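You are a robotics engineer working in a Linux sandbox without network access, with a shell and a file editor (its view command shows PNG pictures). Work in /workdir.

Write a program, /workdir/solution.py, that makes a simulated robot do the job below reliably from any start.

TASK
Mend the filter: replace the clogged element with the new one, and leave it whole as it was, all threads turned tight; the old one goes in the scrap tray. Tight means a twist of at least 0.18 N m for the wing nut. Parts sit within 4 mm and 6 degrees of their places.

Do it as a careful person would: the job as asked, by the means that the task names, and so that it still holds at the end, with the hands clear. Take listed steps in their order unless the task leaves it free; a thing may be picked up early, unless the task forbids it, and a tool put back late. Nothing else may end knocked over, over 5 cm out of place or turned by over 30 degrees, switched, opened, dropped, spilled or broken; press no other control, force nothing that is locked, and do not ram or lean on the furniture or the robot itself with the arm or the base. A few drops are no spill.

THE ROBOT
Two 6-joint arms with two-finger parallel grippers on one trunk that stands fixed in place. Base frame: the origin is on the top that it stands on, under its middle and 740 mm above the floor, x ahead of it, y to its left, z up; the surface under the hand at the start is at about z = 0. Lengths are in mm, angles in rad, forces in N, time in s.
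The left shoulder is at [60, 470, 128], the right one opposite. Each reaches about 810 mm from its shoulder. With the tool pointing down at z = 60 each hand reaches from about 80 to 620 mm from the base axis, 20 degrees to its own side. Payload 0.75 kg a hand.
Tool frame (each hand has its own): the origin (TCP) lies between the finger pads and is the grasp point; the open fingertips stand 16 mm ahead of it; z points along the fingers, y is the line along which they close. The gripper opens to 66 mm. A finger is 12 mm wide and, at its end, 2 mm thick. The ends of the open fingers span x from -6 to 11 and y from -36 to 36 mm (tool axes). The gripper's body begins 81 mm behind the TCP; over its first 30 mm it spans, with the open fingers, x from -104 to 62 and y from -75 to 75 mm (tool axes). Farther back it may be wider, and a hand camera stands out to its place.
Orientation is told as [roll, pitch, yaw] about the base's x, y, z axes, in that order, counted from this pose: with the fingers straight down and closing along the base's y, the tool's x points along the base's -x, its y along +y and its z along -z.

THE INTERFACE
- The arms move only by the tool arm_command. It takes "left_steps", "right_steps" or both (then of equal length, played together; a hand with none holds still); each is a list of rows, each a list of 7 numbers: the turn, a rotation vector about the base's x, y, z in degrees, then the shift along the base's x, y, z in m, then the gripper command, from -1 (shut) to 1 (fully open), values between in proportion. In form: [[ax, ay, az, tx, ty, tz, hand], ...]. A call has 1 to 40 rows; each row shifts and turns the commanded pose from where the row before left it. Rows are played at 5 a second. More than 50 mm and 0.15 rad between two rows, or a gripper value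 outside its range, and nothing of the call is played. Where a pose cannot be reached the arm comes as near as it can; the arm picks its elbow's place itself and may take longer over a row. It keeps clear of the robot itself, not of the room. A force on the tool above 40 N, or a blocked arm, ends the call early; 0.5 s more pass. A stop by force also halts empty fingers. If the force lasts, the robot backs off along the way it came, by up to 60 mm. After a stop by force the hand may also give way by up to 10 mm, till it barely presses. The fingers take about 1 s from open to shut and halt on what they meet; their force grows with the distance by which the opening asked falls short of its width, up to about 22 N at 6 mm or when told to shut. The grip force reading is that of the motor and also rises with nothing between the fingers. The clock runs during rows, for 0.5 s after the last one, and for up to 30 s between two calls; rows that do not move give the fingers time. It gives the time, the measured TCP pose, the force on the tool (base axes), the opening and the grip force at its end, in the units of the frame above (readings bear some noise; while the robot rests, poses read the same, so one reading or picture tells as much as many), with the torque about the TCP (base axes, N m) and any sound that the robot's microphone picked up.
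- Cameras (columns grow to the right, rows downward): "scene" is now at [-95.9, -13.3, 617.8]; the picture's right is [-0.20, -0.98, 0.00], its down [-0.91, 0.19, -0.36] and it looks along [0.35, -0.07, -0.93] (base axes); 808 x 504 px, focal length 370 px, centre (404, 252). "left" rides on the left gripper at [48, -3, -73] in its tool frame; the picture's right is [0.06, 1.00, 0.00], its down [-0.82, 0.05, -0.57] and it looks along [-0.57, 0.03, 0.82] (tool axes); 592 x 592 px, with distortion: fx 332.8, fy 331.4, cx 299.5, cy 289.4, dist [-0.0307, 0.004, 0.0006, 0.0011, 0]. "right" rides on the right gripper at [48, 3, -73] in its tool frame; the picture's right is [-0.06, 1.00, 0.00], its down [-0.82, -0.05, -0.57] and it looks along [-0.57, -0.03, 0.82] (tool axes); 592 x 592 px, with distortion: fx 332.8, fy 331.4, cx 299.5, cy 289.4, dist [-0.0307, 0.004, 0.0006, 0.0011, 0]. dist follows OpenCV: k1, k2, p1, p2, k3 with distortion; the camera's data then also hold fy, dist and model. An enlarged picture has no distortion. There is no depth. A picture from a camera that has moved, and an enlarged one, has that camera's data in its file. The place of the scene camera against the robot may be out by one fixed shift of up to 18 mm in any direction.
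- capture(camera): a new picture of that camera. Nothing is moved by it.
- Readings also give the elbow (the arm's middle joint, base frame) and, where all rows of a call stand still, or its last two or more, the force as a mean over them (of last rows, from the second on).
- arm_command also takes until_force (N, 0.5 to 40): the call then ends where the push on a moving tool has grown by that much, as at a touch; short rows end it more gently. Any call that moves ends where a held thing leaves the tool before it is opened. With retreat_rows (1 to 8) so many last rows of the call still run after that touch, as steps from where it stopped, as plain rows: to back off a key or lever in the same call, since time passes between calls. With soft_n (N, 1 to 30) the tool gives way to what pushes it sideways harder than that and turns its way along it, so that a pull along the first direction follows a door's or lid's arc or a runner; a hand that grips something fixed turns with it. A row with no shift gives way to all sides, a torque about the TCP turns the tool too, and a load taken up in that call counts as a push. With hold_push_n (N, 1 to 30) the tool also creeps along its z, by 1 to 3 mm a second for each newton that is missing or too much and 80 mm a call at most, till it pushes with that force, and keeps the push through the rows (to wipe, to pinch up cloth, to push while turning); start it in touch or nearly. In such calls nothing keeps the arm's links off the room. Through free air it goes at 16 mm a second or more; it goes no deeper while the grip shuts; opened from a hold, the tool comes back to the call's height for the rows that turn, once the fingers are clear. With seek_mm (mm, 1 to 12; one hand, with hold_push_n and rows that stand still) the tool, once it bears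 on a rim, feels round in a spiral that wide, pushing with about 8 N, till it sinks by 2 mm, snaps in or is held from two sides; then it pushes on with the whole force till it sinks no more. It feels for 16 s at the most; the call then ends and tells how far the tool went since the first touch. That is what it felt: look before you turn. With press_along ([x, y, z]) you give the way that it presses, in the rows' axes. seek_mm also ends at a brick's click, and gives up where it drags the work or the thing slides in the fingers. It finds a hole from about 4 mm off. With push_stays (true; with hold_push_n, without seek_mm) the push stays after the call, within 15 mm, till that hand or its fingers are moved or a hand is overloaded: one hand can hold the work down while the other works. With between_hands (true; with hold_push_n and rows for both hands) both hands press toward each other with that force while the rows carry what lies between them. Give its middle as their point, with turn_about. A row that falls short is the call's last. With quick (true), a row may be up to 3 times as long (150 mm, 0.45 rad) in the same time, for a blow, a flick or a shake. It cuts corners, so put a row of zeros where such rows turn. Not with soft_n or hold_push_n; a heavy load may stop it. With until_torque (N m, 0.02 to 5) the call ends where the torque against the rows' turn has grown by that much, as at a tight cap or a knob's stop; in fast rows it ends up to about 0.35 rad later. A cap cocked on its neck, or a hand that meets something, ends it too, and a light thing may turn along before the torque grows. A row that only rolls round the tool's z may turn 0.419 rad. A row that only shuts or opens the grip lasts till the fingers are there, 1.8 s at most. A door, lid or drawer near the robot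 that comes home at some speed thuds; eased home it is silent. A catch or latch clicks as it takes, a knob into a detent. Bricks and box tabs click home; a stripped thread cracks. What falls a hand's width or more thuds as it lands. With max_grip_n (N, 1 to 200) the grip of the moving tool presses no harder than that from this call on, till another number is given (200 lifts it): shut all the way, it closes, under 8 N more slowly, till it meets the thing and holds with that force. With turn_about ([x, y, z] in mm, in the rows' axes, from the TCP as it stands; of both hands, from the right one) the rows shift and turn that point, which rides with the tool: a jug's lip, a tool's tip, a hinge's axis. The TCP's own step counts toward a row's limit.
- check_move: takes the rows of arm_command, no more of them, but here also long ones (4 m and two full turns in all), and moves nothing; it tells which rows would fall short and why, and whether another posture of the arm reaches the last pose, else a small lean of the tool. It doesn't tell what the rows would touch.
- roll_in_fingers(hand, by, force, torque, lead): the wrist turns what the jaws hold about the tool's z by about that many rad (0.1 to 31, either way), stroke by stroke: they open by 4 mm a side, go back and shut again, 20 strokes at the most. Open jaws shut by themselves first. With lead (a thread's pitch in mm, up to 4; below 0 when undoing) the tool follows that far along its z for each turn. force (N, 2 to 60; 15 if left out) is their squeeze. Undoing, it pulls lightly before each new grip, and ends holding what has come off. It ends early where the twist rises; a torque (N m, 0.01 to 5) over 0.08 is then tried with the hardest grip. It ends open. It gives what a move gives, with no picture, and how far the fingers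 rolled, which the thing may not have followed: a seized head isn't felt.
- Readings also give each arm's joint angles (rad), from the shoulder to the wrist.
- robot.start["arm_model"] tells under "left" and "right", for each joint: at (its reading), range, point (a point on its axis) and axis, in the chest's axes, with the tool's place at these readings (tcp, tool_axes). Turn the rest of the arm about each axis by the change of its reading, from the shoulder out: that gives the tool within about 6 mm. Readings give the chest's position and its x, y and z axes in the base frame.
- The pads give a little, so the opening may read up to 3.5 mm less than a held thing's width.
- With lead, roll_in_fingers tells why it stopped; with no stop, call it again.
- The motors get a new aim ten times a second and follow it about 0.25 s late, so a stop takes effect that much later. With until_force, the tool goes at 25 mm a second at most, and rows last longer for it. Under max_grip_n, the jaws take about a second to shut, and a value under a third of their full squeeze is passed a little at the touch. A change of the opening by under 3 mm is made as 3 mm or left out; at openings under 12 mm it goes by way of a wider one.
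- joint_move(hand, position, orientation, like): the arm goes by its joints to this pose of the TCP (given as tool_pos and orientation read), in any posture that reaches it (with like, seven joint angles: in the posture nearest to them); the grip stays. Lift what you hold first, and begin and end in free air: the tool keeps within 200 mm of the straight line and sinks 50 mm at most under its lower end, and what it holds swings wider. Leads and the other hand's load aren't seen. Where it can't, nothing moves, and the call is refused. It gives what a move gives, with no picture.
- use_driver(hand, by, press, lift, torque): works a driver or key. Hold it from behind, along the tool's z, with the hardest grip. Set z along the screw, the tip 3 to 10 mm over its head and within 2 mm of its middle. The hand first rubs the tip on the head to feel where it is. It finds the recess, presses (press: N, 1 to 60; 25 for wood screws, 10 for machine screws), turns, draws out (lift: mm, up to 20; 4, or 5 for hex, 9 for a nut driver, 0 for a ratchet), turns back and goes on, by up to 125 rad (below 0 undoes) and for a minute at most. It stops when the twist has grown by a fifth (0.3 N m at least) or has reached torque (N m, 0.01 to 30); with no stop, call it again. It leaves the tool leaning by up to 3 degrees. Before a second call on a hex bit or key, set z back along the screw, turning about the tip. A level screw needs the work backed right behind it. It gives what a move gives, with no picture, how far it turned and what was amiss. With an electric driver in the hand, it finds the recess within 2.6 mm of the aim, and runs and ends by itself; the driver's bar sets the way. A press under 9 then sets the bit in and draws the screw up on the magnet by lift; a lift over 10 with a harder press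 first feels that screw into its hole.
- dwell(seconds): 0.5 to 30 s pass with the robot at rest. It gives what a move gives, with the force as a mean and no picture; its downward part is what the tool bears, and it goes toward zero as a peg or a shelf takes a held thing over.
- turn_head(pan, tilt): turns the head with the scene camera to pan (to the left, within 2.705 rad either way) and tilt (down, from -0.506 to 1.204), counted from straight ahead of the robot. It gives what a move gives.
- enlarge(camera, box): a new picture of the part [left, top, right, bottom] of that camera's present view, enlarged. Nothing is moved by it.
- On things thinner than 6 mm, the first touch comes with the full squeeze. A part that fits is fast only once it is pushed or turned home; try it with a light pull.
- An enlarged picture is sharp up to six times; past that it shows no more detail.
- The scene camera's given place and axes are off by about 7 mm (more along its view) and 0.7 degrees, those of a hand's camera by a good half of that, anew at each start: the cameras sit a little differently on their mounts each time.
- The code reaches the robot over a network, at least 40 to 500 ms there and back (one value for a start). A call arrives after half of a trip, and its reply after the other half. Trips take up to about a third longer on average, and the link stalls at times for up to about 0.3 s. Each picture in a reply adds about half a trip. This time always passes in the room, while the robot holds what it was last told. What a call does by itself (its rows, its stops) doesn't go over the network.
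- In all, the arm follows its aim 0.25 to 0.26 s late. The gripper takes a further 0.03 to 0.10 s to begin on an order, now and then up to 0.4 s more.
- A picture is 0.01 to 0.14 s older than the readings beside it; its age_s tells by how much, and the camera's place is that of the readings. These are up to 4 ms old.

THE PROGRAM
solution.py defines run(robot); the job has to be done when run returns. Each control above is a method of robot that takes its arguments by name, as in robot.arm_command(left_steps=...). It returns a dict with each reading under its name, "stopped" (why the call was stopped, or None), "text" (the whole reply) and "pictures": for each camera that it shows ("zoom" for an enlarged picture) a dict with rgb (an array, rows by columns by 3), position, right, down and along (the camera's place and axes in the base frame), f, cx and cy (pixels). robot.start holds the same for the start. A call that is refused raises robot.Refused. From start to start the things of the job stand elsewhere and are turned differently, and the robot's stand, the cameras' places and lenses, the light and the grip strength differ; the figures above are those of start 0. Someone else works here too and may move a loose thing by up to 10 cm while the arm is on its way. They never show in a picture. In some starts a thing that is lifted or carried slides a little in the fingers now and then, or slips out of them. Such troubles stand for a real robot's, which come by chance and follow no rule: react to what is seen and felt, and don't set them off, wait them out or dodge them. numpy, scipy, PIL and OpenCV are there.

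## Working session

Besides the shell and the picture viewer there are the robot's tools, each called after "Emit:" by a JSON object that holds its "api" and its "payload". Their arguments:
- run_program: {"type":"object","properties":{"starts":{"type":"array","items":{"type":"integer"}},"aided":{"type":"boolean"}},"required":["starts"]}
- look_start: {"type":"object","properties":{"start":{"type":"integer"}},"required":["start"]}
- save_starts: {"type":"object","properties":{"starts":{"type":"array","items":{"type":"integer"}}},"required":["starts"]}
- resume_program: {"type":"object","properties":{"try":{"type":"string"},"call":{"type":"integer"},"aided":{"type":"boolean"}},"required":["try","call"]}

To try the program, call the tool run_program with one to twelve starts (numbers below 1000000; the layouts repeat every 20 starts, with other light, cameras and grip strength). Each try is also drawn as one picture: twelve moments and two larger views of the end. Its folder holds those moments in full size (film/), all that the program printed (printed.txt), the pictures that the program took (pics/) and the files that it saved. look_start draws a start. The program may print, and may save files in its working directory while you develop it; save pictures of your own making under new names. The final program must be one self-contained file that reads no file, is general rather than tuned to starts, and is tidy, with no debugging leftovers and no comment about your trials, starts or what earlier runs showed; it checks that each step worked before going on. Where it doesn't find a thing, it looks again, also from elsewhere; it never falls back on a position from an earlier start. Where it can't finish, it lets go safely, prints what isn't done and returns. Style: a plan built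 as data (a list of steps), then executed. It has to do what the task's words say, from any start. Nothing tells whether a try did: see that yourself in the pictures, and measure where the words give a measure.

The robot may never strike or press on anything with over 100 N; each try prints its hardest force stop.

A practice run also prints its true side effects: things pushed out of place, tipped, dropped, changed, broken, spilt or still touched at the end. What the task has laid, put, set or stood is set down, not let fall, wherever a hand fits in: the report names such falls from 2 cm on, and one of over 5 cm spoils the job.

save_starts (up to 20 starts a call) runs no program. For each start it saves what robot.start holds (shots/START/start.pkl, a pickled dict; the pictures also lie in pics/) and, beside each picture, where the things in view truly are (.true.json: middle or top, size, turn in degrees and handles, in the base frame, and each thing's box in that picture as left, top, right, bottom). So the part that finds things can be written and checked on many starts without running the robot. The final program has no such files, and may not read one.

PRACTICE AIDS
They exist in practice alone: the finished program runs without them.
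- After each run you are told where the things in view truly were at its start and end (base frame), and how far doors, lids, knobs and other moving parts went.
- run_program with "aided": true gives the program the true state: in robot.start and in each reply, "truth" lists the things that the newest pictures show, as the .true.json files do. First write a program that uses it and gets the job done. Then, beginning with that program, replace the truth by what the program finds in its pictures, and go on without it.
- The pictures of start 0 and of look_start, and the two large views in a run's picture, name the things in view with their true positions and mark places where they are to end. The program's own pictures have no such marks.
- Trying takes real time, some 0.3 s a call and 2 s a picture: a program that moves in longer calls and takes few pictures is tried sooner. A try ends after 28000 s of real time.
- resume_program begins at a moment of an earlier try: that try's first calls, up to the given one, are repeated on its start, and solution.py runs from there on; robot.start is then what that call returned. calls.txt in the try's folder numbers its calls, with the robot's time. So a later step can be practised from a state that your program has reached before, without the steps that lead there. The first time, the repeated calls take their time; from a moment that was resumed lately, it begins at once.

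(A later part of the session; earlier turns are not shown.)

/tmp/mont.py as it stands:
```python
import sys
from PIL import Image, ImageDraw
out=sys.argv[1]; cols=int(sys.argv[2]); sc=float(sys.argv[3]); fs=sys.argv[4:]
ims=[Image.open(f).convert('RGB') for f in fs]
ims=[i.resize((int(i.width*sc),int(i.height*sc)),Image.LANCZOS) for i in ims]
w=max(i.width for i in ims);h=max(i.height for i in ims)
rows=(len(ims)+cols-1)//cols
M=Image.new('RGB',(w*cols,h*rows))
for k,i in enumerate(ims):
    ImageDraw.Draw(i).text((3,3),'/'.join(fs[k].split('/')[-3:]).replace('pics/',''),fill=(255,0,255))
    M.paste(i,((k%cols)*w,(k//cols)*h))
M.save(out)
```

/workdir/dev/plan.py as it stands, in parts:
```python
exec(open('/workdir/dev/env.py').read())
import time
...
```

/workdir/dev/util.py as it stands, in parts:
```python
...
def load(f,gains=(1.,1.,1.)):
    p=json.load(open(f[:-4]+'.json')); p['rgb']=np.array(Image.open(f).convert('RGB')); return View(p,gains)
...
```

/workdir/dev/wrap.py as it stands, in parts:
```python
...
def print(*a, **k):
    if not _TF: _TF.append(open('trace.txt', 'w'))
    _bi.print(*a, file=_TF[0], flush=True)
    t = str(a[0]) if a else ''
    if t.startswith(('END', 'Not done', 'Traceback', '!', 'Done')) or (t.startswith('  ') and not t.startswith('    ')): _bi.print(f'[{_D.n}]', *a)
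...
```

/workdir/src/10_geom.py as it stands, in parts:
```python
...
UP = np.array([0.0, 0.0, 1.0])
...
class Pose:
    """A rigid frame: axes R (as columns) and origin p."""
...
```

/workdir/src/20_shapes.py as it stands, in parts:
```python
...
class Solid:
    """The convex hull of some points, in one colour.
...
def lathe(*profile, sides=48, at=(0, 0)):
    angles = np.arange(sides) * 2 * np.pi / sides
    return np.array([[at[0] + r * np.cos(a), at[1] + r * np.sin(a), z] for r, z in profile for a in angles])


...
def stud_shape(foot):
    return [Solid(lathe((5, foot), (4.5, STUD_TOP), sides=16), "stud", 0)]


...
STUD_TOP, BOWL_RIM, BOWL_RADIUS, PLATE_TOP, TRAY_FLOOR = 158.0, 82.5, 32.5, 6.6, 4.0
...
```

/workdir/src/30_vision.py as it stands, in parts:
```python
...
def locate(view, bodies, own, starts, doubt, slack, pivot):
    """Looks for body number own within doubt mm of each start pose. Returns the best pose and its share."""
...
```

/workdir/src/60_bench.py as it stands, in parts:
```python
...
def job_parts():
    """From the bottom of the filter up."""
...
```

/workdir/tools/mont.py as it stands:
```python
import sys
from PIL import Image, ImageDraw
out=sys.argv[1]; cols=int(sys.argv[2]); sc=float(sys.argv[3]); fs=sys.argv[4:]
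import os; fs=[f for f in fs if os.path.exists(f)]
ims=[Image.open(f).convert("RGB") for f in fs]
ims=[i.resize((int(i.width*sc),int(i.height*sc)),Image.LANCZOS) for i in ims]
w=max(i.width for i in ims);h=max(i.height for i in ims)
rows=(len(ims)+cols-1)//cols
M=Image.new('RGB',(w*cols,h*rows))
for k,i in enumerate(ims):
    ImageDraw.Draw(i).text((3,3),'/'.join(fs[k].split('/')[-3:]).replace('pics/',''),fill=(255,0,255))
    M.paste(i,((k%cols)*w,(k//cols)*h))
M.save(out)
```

```bash
cd /workdir && P=runs/019_start4/pics; python3 tools/mont.py /tmp/m.png 3 0.75 $P/349_zoom.png $P/363_zoom.png $P/378_zoom.png $P/393_zoom.png $P/395_zoom.png $P/397_zoom.png $P/166_zoom.png $P/159_zoom.png 2>&1 | tail -3; cat dev/util.py dev/env.py
```

```text
import json,pickle,glob,os,sys
from PIL import Image
np.set_printoptions(precision=2,suppress=True,linewidth=200)
def load(f,gains=(1.,1.,1.)):
    p=json.load(open(f[:-4]+'.json')); p['rgb']=np.array(Image.open(f).convert('RGB')); return View(p,gains)
def overlay(v,bodies,owns=None,sc=1,crop=None):
    im=np.clip(v.rgb,0,255).astype(np.uint8); im=cv2.resize(im,None,fx=sc,fy=sc,interpolation=cv2.INTER_CUBIC)
    for o in (owns if owns is not None else range(len(bodies))):
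        for s,pl,n in outline_points(v,bodies,o):
            px=v.project(bodies[o][1](pl)); off,cl=find_borders(v,px,n,s.colour,3)
            for u,ok in zip((px+0.5)*sc-0.5,(cl>0.3)&(abs(off)<1.5)):
                cv2.circle(im,tuple(np.round(u*8).astype(int)),6,(255,0,255) if ok else (255,0,0),-1,cv2.LINE_AA,3)
    if crop is not None:
        c=np.array(crop)*sc; im=im[int(max(c[1],0)):int(c[3]),int(max(c[0],0)):int(c[2])]
    return im
def sheet(ims,cols,out='/tmp/a.png',labels=None):
    h=max(i.shape[0] for i in ims); w=max(i.shape[1] for i in ims); rows=-(-len(ims)//cols)
    M=np.zeros((h*rows,w*cols,3),np.uint8)
    for k,i in enumerate(ims):
        i=np.ascontiguousarray(i)
        if labels: cv2.putText(i,str(labels[k]),(3,14),0,0.45,(255,255,0),1,cv2.LINE_AA)
        M[k//cols*h:k//cols*h+i.shape[0],k%cols*w:k%cols*w+i.shape[1]]=i
    Image.fromarray(M).save(out)
def calibrate(views,poses,build,d,free,rounds=4,reach=4,prior=3.0,posefree=True):
    """views[i] sees build(d,i) (list of solids) at poses[i]; fits dims and poses together"""
    from scipy.optimize import least_squares
    from scipy.sparse import lil_matrix
    d=dict(d); d0=dict(d)
    for it in range(rounds):
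        rows=[];rhs=[];W=[];n=len(free)+6*len(views)
        for i,v in enumerate(views):
            S=build(d,i); Sd=[build({**d,k:d[k]+0.05},i) for k in free]
            for s,pl,nm in outline_points(v,[(S,poses[i])],0):
                si=[j for j,x in enumerate(S) if x is s][0]
                # locate each sample between two vertices
                hull=cv2.convexHull(v.project(poses[i](s.points)).astype(np.float32),returnPoints=False)[:,0]
                A=s.points[hull];Bv=s.points[np.roll(hull,-1)];e=Bv-A
                lam=np.clip(np.einsum('nkc,kc->nk',pl[:,None]-A,e)/(np.sum(e*e,1)+1e-9),0,1)
                k=np.argmin(np.linalg.norm(A+lam[...,None]*e-pl[:,None],axis=2),1); l=lam[np.arange(len(pl)),k][:,None]
                px=v.project(poses[i](pl)); off,cl=find_borders(v,px,nm,s.colour,reach)
                Jm=np.zeros((len(pl),n))
                for j in range(len(free)):
                    P=Sd[j][si].points; q=P[hull[k]]*(1-l)+P[np.roll(hull,-1)[k]]*l
                    Jm[:,j]=np.sum((v.project(poses[i](q))-px)*nm,1)/0.05
                for j in range(6):
                    x=np.zeros(6);x[j]=0.01
                    Jm[:,len(free)+6*i+j]=np.sum((v.project(poses[i].turned(rot(np.radians(x[3:])),poses[i].p).shifted(x[:3])(pl))-px)*nm,1)/0.01
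                rows.append(Jm);rhs.append(off);W.append(ramp(cl,0.2,0.5)*s.weight/(1+(off/(reach/4))**2))
        Jm=np.vstack(rows);r=np.concatenate(rhs);W=np.concatenate(W)
        reg=np.r_[np.full(len(free),1/prior**2),np.tile(1/np.array(posefree if not isinstance(posefree,bool) else [30,30,30,10,10,10],float)**2,len(views))]
        x=np.linalg.solve((Jm.T*W)@Jm+np.diag(reg),(Jm.T*W)@r-np.r_[[(d[k]-d0[k])/prior**2 for k in free],np.zeros(6*len(views))])
        for j,k in enumerate(free): d[k]+=x[j]
        for i in range(len(views)):
            y=x[len(free)+6*i:][:6]; poses[i]=poses[i].turned(rot(np.radians(y[3:])),poses[i].p).shifted(y[:3])
    print('rms',np.sqrt(np.sum(W*r*r)/W.sum()).round(2),{k:round(float(d[k]),2) for k in free})
    return d
def looks(run):
    """(view, record, number) of every logged picture of a run"""
    files={}
    for f in sorted(glob.glob(f'runs/{run}/pics/*.json')):
        if 'true' in f: continue
        j=json.load(open(f)); files.setdefault((os.path.basename(f)[4:-5].split('_')[-1],tuple(np.round(j['position'],1)),round(j['f'],1),round(j.get('age_s',0),3)),[]).append(f[:-5]+'.png')
    out={}
    for rec in pickle.load(open(f'runs/{run}/log.pkl','rb')):
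        for c,p in rec['pictures'].items():
            k=(c,tuple(np.round(p['position'],1)),round(p['f'],1),round(p.get('age_s',0),3))
            if files.get(k):
                f=files[k].pop(0); out[int(os.path.basename(f).split('_')[0])]=(f,rec)
    return out
def seen(f,rec,gains=(1.,1.,1.)):
    v=load(f,gains)
    if 'cam' in rec: v.camera=Pose(*rec['cam'])
    return v
import glob
for _f in sorted(glob.glob('/workdir/src/*.py')): exec(open(_f).read())
exec(open('/workdir/dev/util.py').read())
```

View /tmp/m.png

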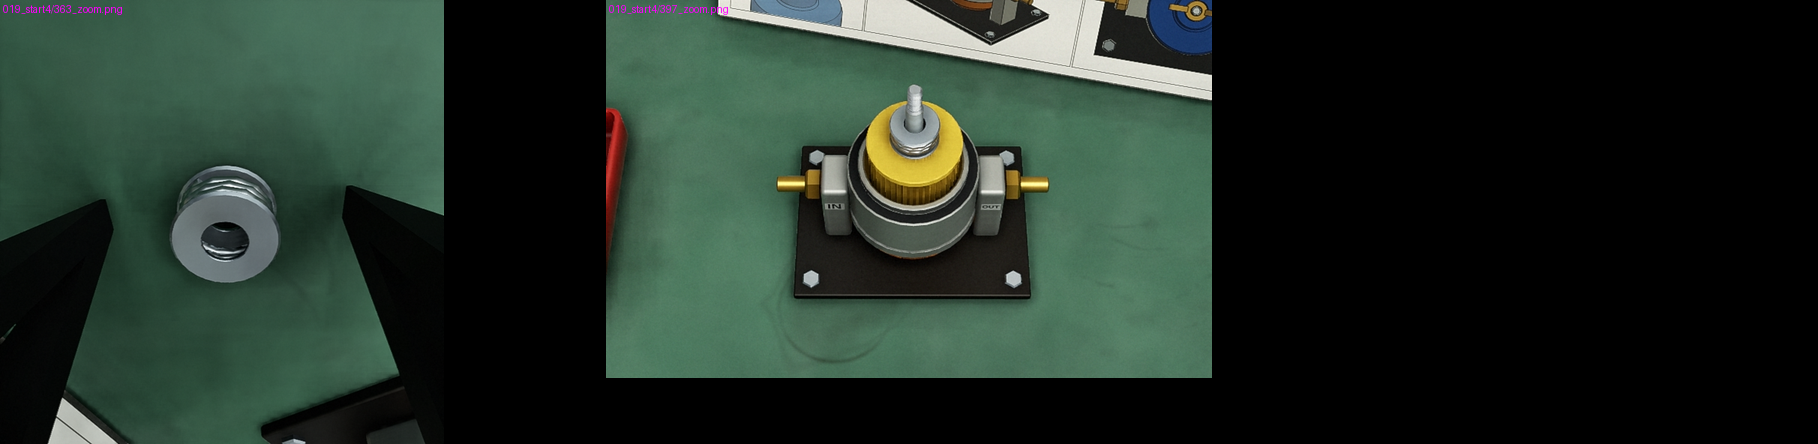

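```bash
cd /workdir && D=runs/019_start4/dbg; python3 tools/mont.py /tmp/m.png 3 0.8 $D/0349_169_sight.jpg $D/0363_184_sight.jpg $D/0378_199_sight.jpg $D/0393_214_sight.jpg $D/0395_217_sight.jpg $D/0166_069_search_table.jpg 2>&1 | tail -3
```

```text
(no output)
```

View /tmp/m.png

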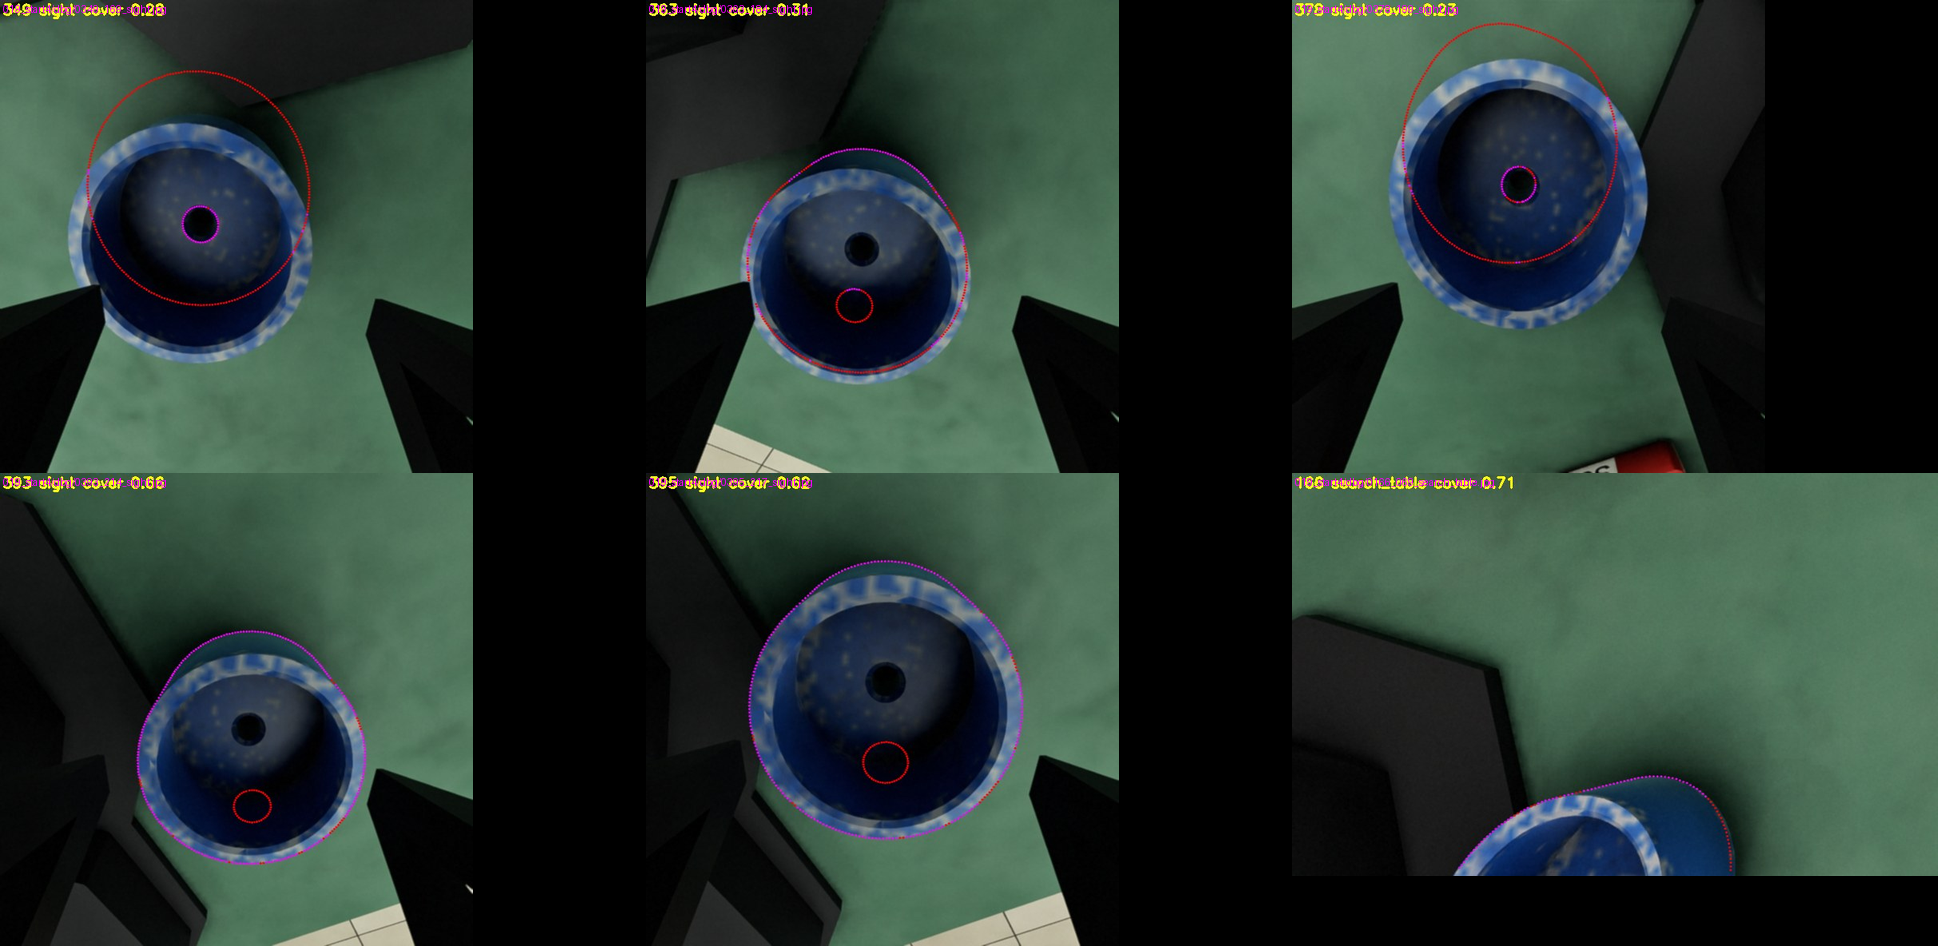

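```bash
cd /workdir && grep -h "sight clogged\|search_stud clogged\|search_table clogged" runs/019_start*/trace.txt | awk '{print $5=="clogged"?"":"", $3,$7}' | sort | awk '{printf "%s:%s ", $1,$2} END {print ""}' | fold -w 200; for s in 16 0 13; do grep "clogged" runs/019_start$s/trace.txt | head -8 | cut -c1-170; done
```

```text
search_stud:0.46 search_stud:0.46 search_stud:0.46 search_stud:0.49 search_stud:0.54 search_stud:0.63 search_stud:0.69 search_stud:0.69 search_stud:0.70 search_stud:0.89 search_stud:0.91 search_stud:0
.96 search_table:0.03 search_table:0.03 search_table:0.04 search_table:0.05 search_table:0.05 search_table:0.05 search_table:0.05 search_table:0.05 search_table:0.06 search_table:0.07 search_table:0.0
7 search_table:0.09 search_table:0.11 search_table:0.11 search_table:0.20 search_table:0.26 search_table:0.27 search_table:0.29 search_table:0.37 search_table:0.42 search_table:0.70 search_table:0.97 
sight:0.08 sight:0.09 sight:0.11 sight:0.12 sight:0.12 sight:0.13 sight:0.13 sight:0.14 sight:0.15 sight:0.18 sight:0.32 sight:0.45 sight:0.46 sight:0.47 sight:0.48 sight:0.48 sight:0.48 sight:0.49 si
ght:0.49 sight:0.50 sight:0.50 sight:0.51 sight:0.52 sight:0.52 sight:0.53 sight:0.53 sight:0.53 sight:0.54 sight:0.54 sight:0.55 sight:0.56 sight:0.56 sight:0.57 sight:0.57 sight:0.58 sight:0.58 sigh
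t:0.59 sight:0.59 sight:0.60 sight:0.62 sight:0.62 sight:0.62 sight:0.63 sight:0.63 sight:0.64 sight:0.65 sight:0.65 sight:0.65 sight:0.65 sight:0.66 sight:0.67 sight:0.67 sight:0.68 sight:0.68 sight:
0.68 sight:0.68 sight:0.69 sight:0.69 sight:0.69 sight:0.69 sight:0.70 sight:0.70 sight:0.70 sight:0.71 sight:0.72 sight:0.74 
put the clogged element in the scrap tray
    route clogged element [331.1 -65.7  40. ] tilt 0 yaw -1 [337.3 200.7   4. ] ('left', 28, -60)
    [201] 306s sight clogged element share 0.32 moved [ 0.1  4.2 -2.7] at [332.2 -61.2  37.3] tilt [-1.8 -0.6] yaw 31 TRUE[201] [350.0, -50.0] z[40.0, 106.0] yaw-90.0 til
  the clogged element is not where it was
    [206] 312s search_stud clogged element share 0.69 moved [ 0.6  0.3 -0.5] at [331.5 -65.7  -0.5] tilt [0.2 0.2] yaw -1 TRUE[206] [350.0, -50.0] z[40.0, 106.0] yaw-90.0
    [206] 312s search_stud clogged element share 0.46 moved [-1.6  0.7  1. ] at [329.3 -64.5  41. ] tilt [ 0.4 -0.8] yaw -20 TRUE[206] [350.0, -50.0] z[40.0, 106.0] yaw-9
    [210] 315s search_stud clogged element share 0.69 moved [-0.1  1.5 -2.6] at [330.7 -64.7  -2.6] tilt [0.3 0.4] yaw -1 TRUE[210] [350.0, -50.0] z[40.0, 106.0] yaw-90.0
    [210] 315s search_stud clogged element share 0.46 moved [-1.1  0.   0.7] at [329.8 -65.5  40.7] tilt [ 0.4 -0.3] yaw -16 TRUE[210] [350.0, -50.0] z[40.0, 106.0] yaw-9
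put the clogged element in the scrap tray
    route clogged element [ 130.4 -100.8   40. ] tilt 0 yaw 0 [130.  164.8   4. ] ('left', 21, -90)
    [187] 262s sight clogged element share 0.53 moved [-0.7  0.6  1.3] at [ 129.4 -100.    41.3] tilt [ 0.6 -0.3] yaw 5 TRUE[187] [150.0, -100.0] z[40.0, 106.0] yaw-90.0 
    [189] 265s sight clogged element share 0.45 moved [-0.8  1.5 -0.3] at [129.6 -99.6  41. ] tilt [0.  0.6] yaw 0 TRUE[189] [150.0, -100.0] z[40.0, 106.0] yaw-90.0 tilt0
    [191] 266s sight clogged element share 0.49 moved [-0.3  3.6  1. ] at [130.2 -95.3  42. ] tilt [-0.1 -3.1] yaw -2 TRUE[191] [150.0, -100.0] z[40.0, 106.0] yaw-90.0 ti
    [195] 274s see_load clogged element share 0.56 moved [-1.2 -0.2  2.9] at [21.3  0.1 62.3] tilt [-20.5  -0.4] yaw -87 TRUE[195] [153.0, -99.0] z[166.0, 233.0] yaw-89.0
    [195] 274s see_load clogged element share 0.56 moved [-1.2 -0.2  2.9] at [21.3  0.1 62.3] tilt [-20.5  -0.4] yaw -86 TRUE[195] [153.0, -99.0] z[166.0, 233.0] yaw-89.0
    [197] 278s see_load clogged element share 0.70 moved [-1.1  0.3  1.4] at [19.8  0.7 63.9] tilt [-19.8  -0.9] yaw -85 TRUE[197] [153.0, 165.0] z[82.0, 148.0] yaw-75.0 
put the clogged element in the scrap tray
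    route clogged element [323.1 -93.9  40. ] tilt 0 yaw -0 [325.1 172.    4. ] None
    route clogged element [323.1 -93.9  40. ] tilt 0 yaw -0 None ('right', 0, 45)
    [184] 273s sight clogged element share 0.62 moved [-2.2 -1.6  2.7] at [319.4 -96.6  42.7] tilt [2.7 1.9] yaw 2 TRUE[184] [300.0, -100.0] z[40.0, 106.0] yaw-90.0 tilt0
    [186] 276s sight clogged element share 0.62 moved [-1.7 -1.  -1.7] at [320.1 -95.7  41.1] tilt [2.1 1.1] yaw -0 TRUE[186] [300.0, -100.0] z[40.0, 106.0] yaw-90.0 tilt
    [188] 278s sight clogged element share 0.56 moved [-1.9 -1.5  0.1] at [319.9 -96.4  41.3] tilt [2.1 1.6] yaw -0 TRUE[188] [300.0, -100.0] z[40.0, 106.0] yaw-90.0 tilt
    [191] 285s see_load clogged element share 0.50 moved [-1.1  0.2  2.5] at [-0.9  0.  64.3] tilt [1.  0.3] yaw 44 TRUE[191] [300.0, -101.0] z[167.0, 233.0] yaw-90.0 til
    [191] 285s see_load clogged element share 0.52 moved [-1.2  0.1  2.5] at [-1.1 -0.  64.4] tilt [1.1 0.3] yaw 44 TRUE[191] [300.0, -101.0] z[167.0, 233.0] yaw-90.0 til
```

```bash
cd /workdir && python3 tools/mont.py /tmp/m.png 3 1.0 runs/019_start16/dbg/0201_*sight.jpg runs/019_start0/dbg/0191_*sight.jpg runs/019_start13/dbg/0188_*sight.jpg $(ls runs/019_start13/dbg/0191_*load.jpg | head -1) $(ls runs/019_start0/dbg/0197_*load.jpg | head -1) $(ls runs/019_start4/dbg/0263_*sight.jpg | head -1) 2>&1 | tail -3
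```

```text
(no output)
```

View /tmp/m.png

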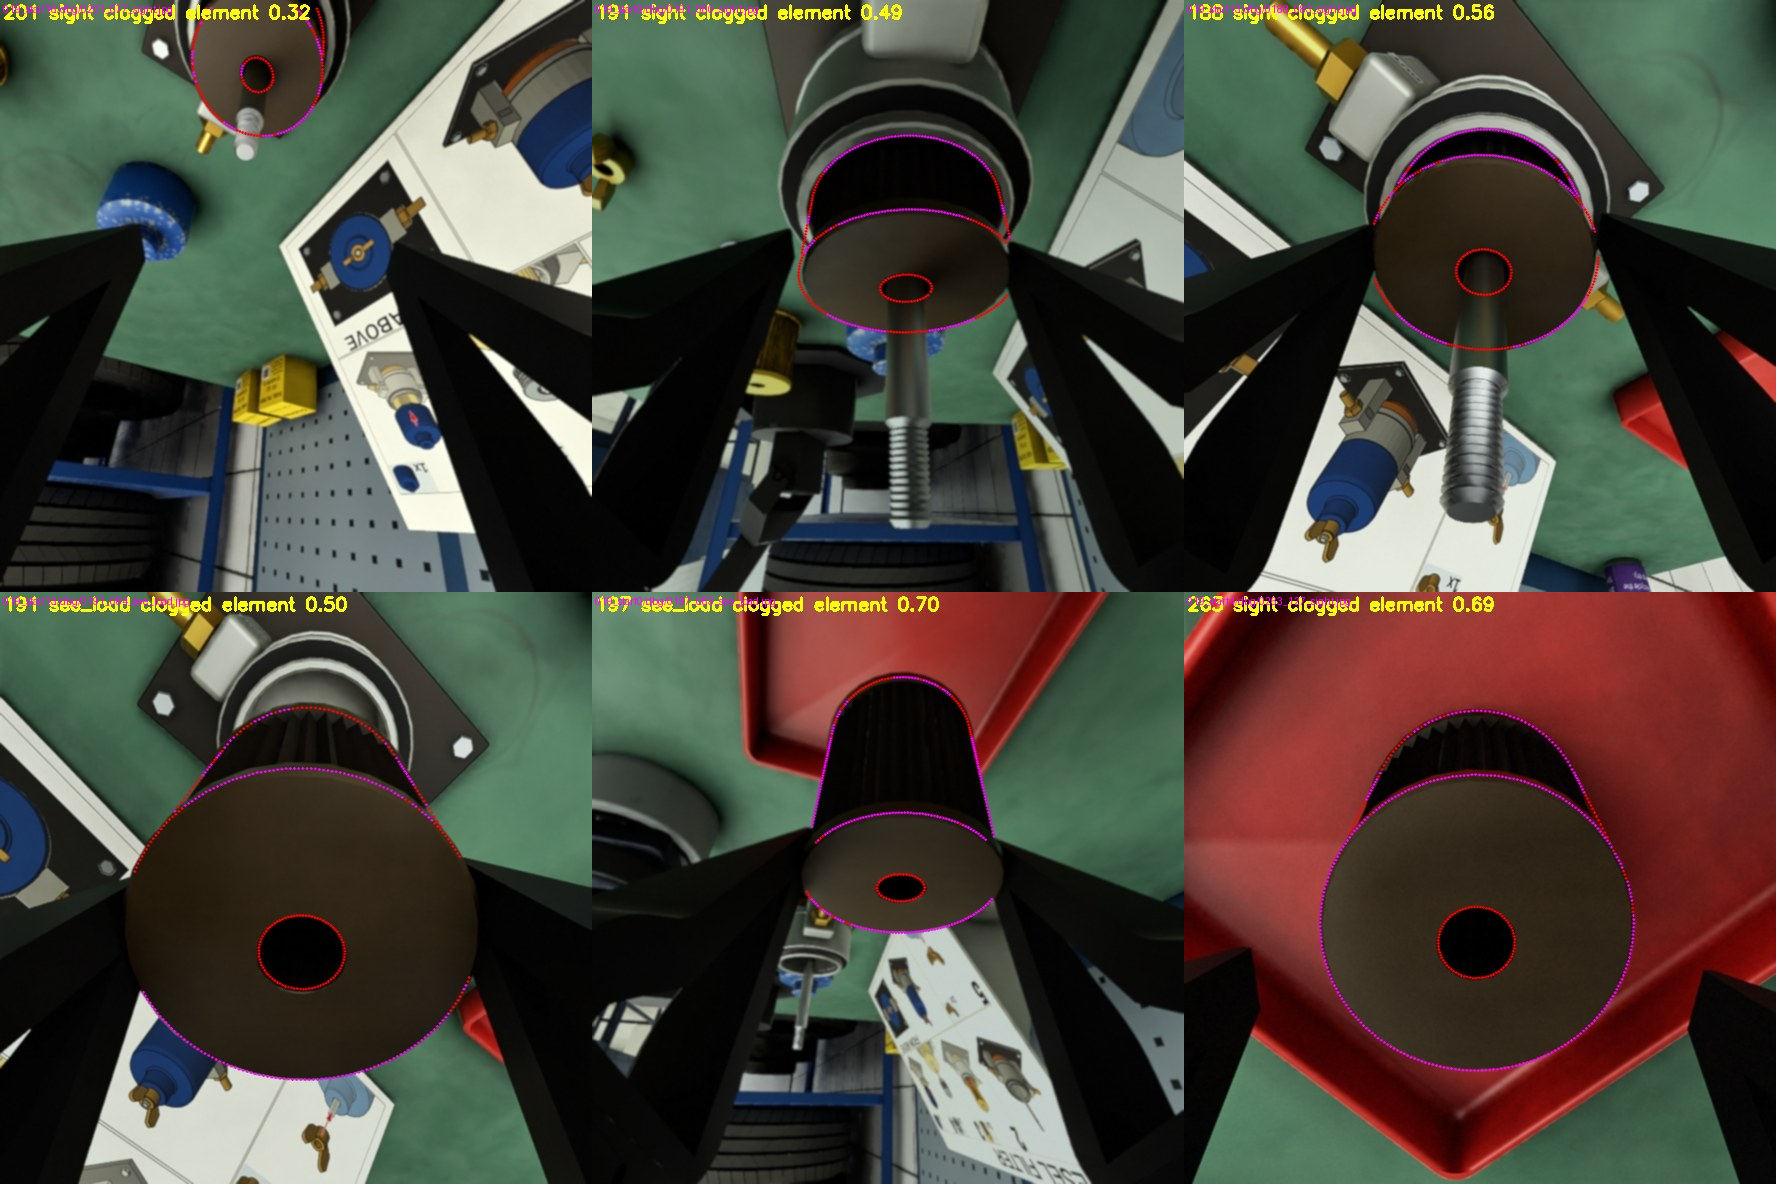

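```bash
cd /workdir && ls runs/019_start13/pics | grep -v json | head -20 | tr '\n' ' '; head -30 runs/019_start13/calls.txt | cut -c1-150; ls /tmp/*.py | head -40
```

```text
000_left.png 000_right.png 000_scene.png 002_zoom.png 004_zoom.png 007_scene.png 008_zoom.png 009_scene.png 010_scene.png 011_zoom.png 012_scene.png 013_zoom.png 014_scene.png 015_zoom.png 018_zoom.png 020_zoom.png 024_zoom.png 025_zoom.png 027_zoom.png 037_zoom.png 1 2.0 s joint_move
2 2.1 s enlarge
3 3.5 s joint_move
4 3.7 s enlarge
5 5.1 s turn_head
6 5.2 s capture
7 5.5 s enlarge
8 6.0 s capture
9 6.3 s capture
10 6.5 s enlarge
11 6.9 s capture
12 7.2 s enlarge
13 7.6 s capture
14 7.9 s enlarge
15 12.8 s arm_command
16 13.0 s enlarge
17 15.0 s arm_command
18 15.2 s enlarge
19 17.2 s arm_command
20 18.2 s arm_command
21 18.4 s enlarge
22 18.9 s enlarge
23 21.7 s arm_command
24 21.9 s enlarge
25 23.3 s arm_command
26 24.4 s arm_command
27 26.0 s arm_command
28 26.8 s arm_command
29 29.3 s arm_command
30 30.9 s arm_command
/tmp/an.py
/tmp/c.py
/tmp/m.py
/tmp/mont.py
/tmp/p0.py
/tmp/p1.py
```

```bash
cd /workdir && cat >> dev/util.py <<'E'
def refits(run, who=None, name=None):
    """(view, record, bodies, starts) of the logged fits of a run"""
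    L=[r['n'] for r in pickle.load(open(f'/workdir/runs/{run}/log.pkl','rb')) if r['name'] in ('capture','enlarge')]
    F=sorted([f for f in glob.glob(f'/workdir/runs/{run}/pics/*.png') if not os.path.basename(f).startswith('000')], key=lambda f:int(os.path.basename(f).split('_')[0]))
    pic=dict(zip(L,F))
    for r in pickle.load(open(f'/workdir/runs/{run}/fits.pkl','rb')):
        if (who and r['who'] not in who) or (name and r['name']!=name) or r['n'] not in pic: continue
        v=load(pic[r['n']],r['gains']); v.camera=Pose(*r['cam'])
        B=[([Solid(p.astype(float),c,w,f) for p,c,w,f in S],Pose(*P)) for S,P in r['bodies']]
        yield v,r,B,[Pose(*s) for s in r['starts']]
E
cat > /tmp/c1.py <<'E'
exec(open('/workdir/dev/env.py').read())
def el(wall,cap,bore,t):
    return [Solid(lathe((27.0, 0), (27.0, 66)), wall), Solid(lathe((27.5, 0), (27.5, t)), cap, facing=-1),
            Solid(lathe((27.5, 66-t), (27.5, 66)), cap, facing=1)] + [Solid(lathe((6.8, z), sides=24), bore, facing=f) for z, f in ((0, -1), (66, 1))]
import itertools
V={'old':None,'black':el('black','brown','black',1),'black3':el('black','brown','black',3)}
R={k:[] for k in V}
for run in ['019_start0','019_start13','019_start16','019_start4','019_start7','019_start9','019_start2','019_start15']:
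    for v,r,B,S in refits(run,('sight','see_load','search_stud'),'clogged element'):
        if r['share']<0.3 or (r['who']=='search_stud' and r['own']==0): continue
        infil=r['who']!='see_load' and r['slack'][0]<1
        if r['who']=='see_load' and r['slack'][4]>1: continue
        for k,m in V.items():
            b=list(B)
            if m:
                mm=[replace(s,points=np.maximum(s.points,[-np.inf,-np.inf,42.5])) for s in m] if infil else m
                b[r['own']]=(mm,b[r['own']][1])
            p,s=locate(v,b,r['own'],S,r['doubt'],r['slack'],r['pivot'])
            R[k].append((r['who']+str(infil),s,*(p(UP*66)-S[0](UP*66))))
for k in V:
    for w in sorted({x[0] for x in R[k]}):
        a=np.array([x[1:] for x in R[k] if x[0]==w]); print(k,w,len(a),'share',a[:,0].mean().round(2),a[:,0].min().round(2),'rms',np.sqrt((a[:,1:]**2).mean(0)))
E
python3 /tmp/c1.py
```

```text
old search_studTrue 6 share 0.51 0.46 rms [0.89 0.94 2.11]
old see_loadFalse 16 share 0.59 0.5 rms [0.81 0.26 2.14]
old sightFalse 19 share 0.67 0.62 rms [1.34 1.68 1.48]
old sightTrue 22 share 0.53 0.4 rms [0.59 1.3  1.46]
black search_studTrue 6 share 0.58 0.53 rms [0.85 0.71 1.74]
black see_loadFalse 16 share 0.73 0.64 rms [0.68 0.27 1.84]
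black sightFalse 19 share 0.86 0.76 rms [1.35 1.7  1.44]
black sightTrue 22 share 0.51 0.35 rms [0.65 1.58 1.06]
black3 search_studTrue 6 share 0.56 0.46 rms [0.57 0.35 1.27]
black3 see_loadFalse 16 share 0.66 0.5 rms [1.06 0.28 2.04]
black3 sightFalse 19 share 0.76 0.66 rms [1.29 1.6  1.44]
black3 sightTrue 22 share 0.52 0.33 rms [0.88 1.19 1.22]
```

```bash
cd /workdir && cat > /tmp/c2.py <<'E'
exec(open('/workdir/dev/env.py').read())
import sys
def el(wall,cap,bore,t,r=27.5):
    return [Solid(lathe((r, 0), (r, 66)), wall), Solid(lathe((27.5, 0), (27.5, t)), cap, facing=-1),
            Solid(lathe((27.5, 66-t), (27.5, 66)), cap, facing=1)] + [Solid(lathe((6.8, z), sides=24), bore, facing=f) for z, f in ((0, -1), (66, 1))]
P=job_parts()
R={}
for run in ['019_start0','019_start13','019_start16','019_start4','019_start7','019_start9']:
    cnt={}
    for v,r,B,S in refits(run,('sight',)):
        if r['slack'][0]>1: continue
        cnt[r['name']]=cnt.get(r['name'],0)+1
        if cnt[r['name']]>5: continue
        part=P[r['name']]
        for k in ('old','stud'):
            b=list(B)
            if k!='old':
                if 'clogged' in r['name']: b[1]=([replace(s,points=np.maximum(s.points,[-np.inf,-np.inf,42.5])) for s in el('black','brown','black',2)],b[1][1])
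                top=b[1][1].p[2]+(12.2 if part.winged else part.height)
                if top<STUD_TOP: b.insert(2,(stud_shape(top),b[0][1]))
            p,s=locate(v,b,1,S,r['doubt'],r['slack'],r['pivot'])
            R.setdefault((r['name'],k),[]).append((s,*(p(UP*part.top_grip)-S[0](UP*part.top_grip)-UP*(part.seat-S[0].p[2])*(not part.winged))))
for k in sorted(R):
    a=np.array(R[k]); print(k,len(a),'share',a[:,0].mean().round(2),np.sort(a[:,0])[:3],'mean',a[:,1:].mean(0),'rms',np.sqrt((a[:,1:]**2).mean(0)))
E
python3 /tmp/c2.py
```

```text
('clogged element', 'old') 16 share 0.53 [0.4  0.45 0.48] mean [-0.58  1.04  1.23] rms [0.61 1.53 1.68]
('clogged element', 'stud') 16 share 0.62 [0.46 0.51 0.57] mean [-0.63  1.13  1.48] rms [0.66 1.76 1.73]
('cover', 'old') 22 share 0.59 [0.45 0.48 0.5 ] mean [-0.26  0.26  0.07] rms [0.4  1.53 0.54]
('cover', 'stud') 22 share 0.69 [0.55 0.56 0.58] mean [-0.26  0.27  0.06] rms [0.41 1.48 0.56]
('new element', 'old') 5 share 0.66 [0.5  0.63 0.71] mean [-0.86  0.24  0.29] rms [1.04 1.71 1.17]
('new element', 'stud') 5 share 0.75 [0.56 0.73 0.8 ] mean [-0.85  0.29  0.25] rms [1.04 1.65 1.13]
('spring', 'old') 23 share 0.75 [0.69 0.7  0.72] mean [-0.07 -0.08  0.65] rms [0.38 0.27 0.72]
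('spring', 'stud') 23 share 0.87 [0.82 0.83 0.84] mean [-0.08 -0.08  0.63] rms [0.38 0.27 0.71]
('wing nut', 'old') 30 share 0.57 [0.46 0.47 0.47] mean [-0.02 -0.07  0.08] rms [0.14 0.61 0.79]
('wing nut', 'stud') 30 share 0.66 [0.49 0.52 0.52] mean [ 0.03 -0.05 -0.62] rms [0.16 0.54 1.06]
```

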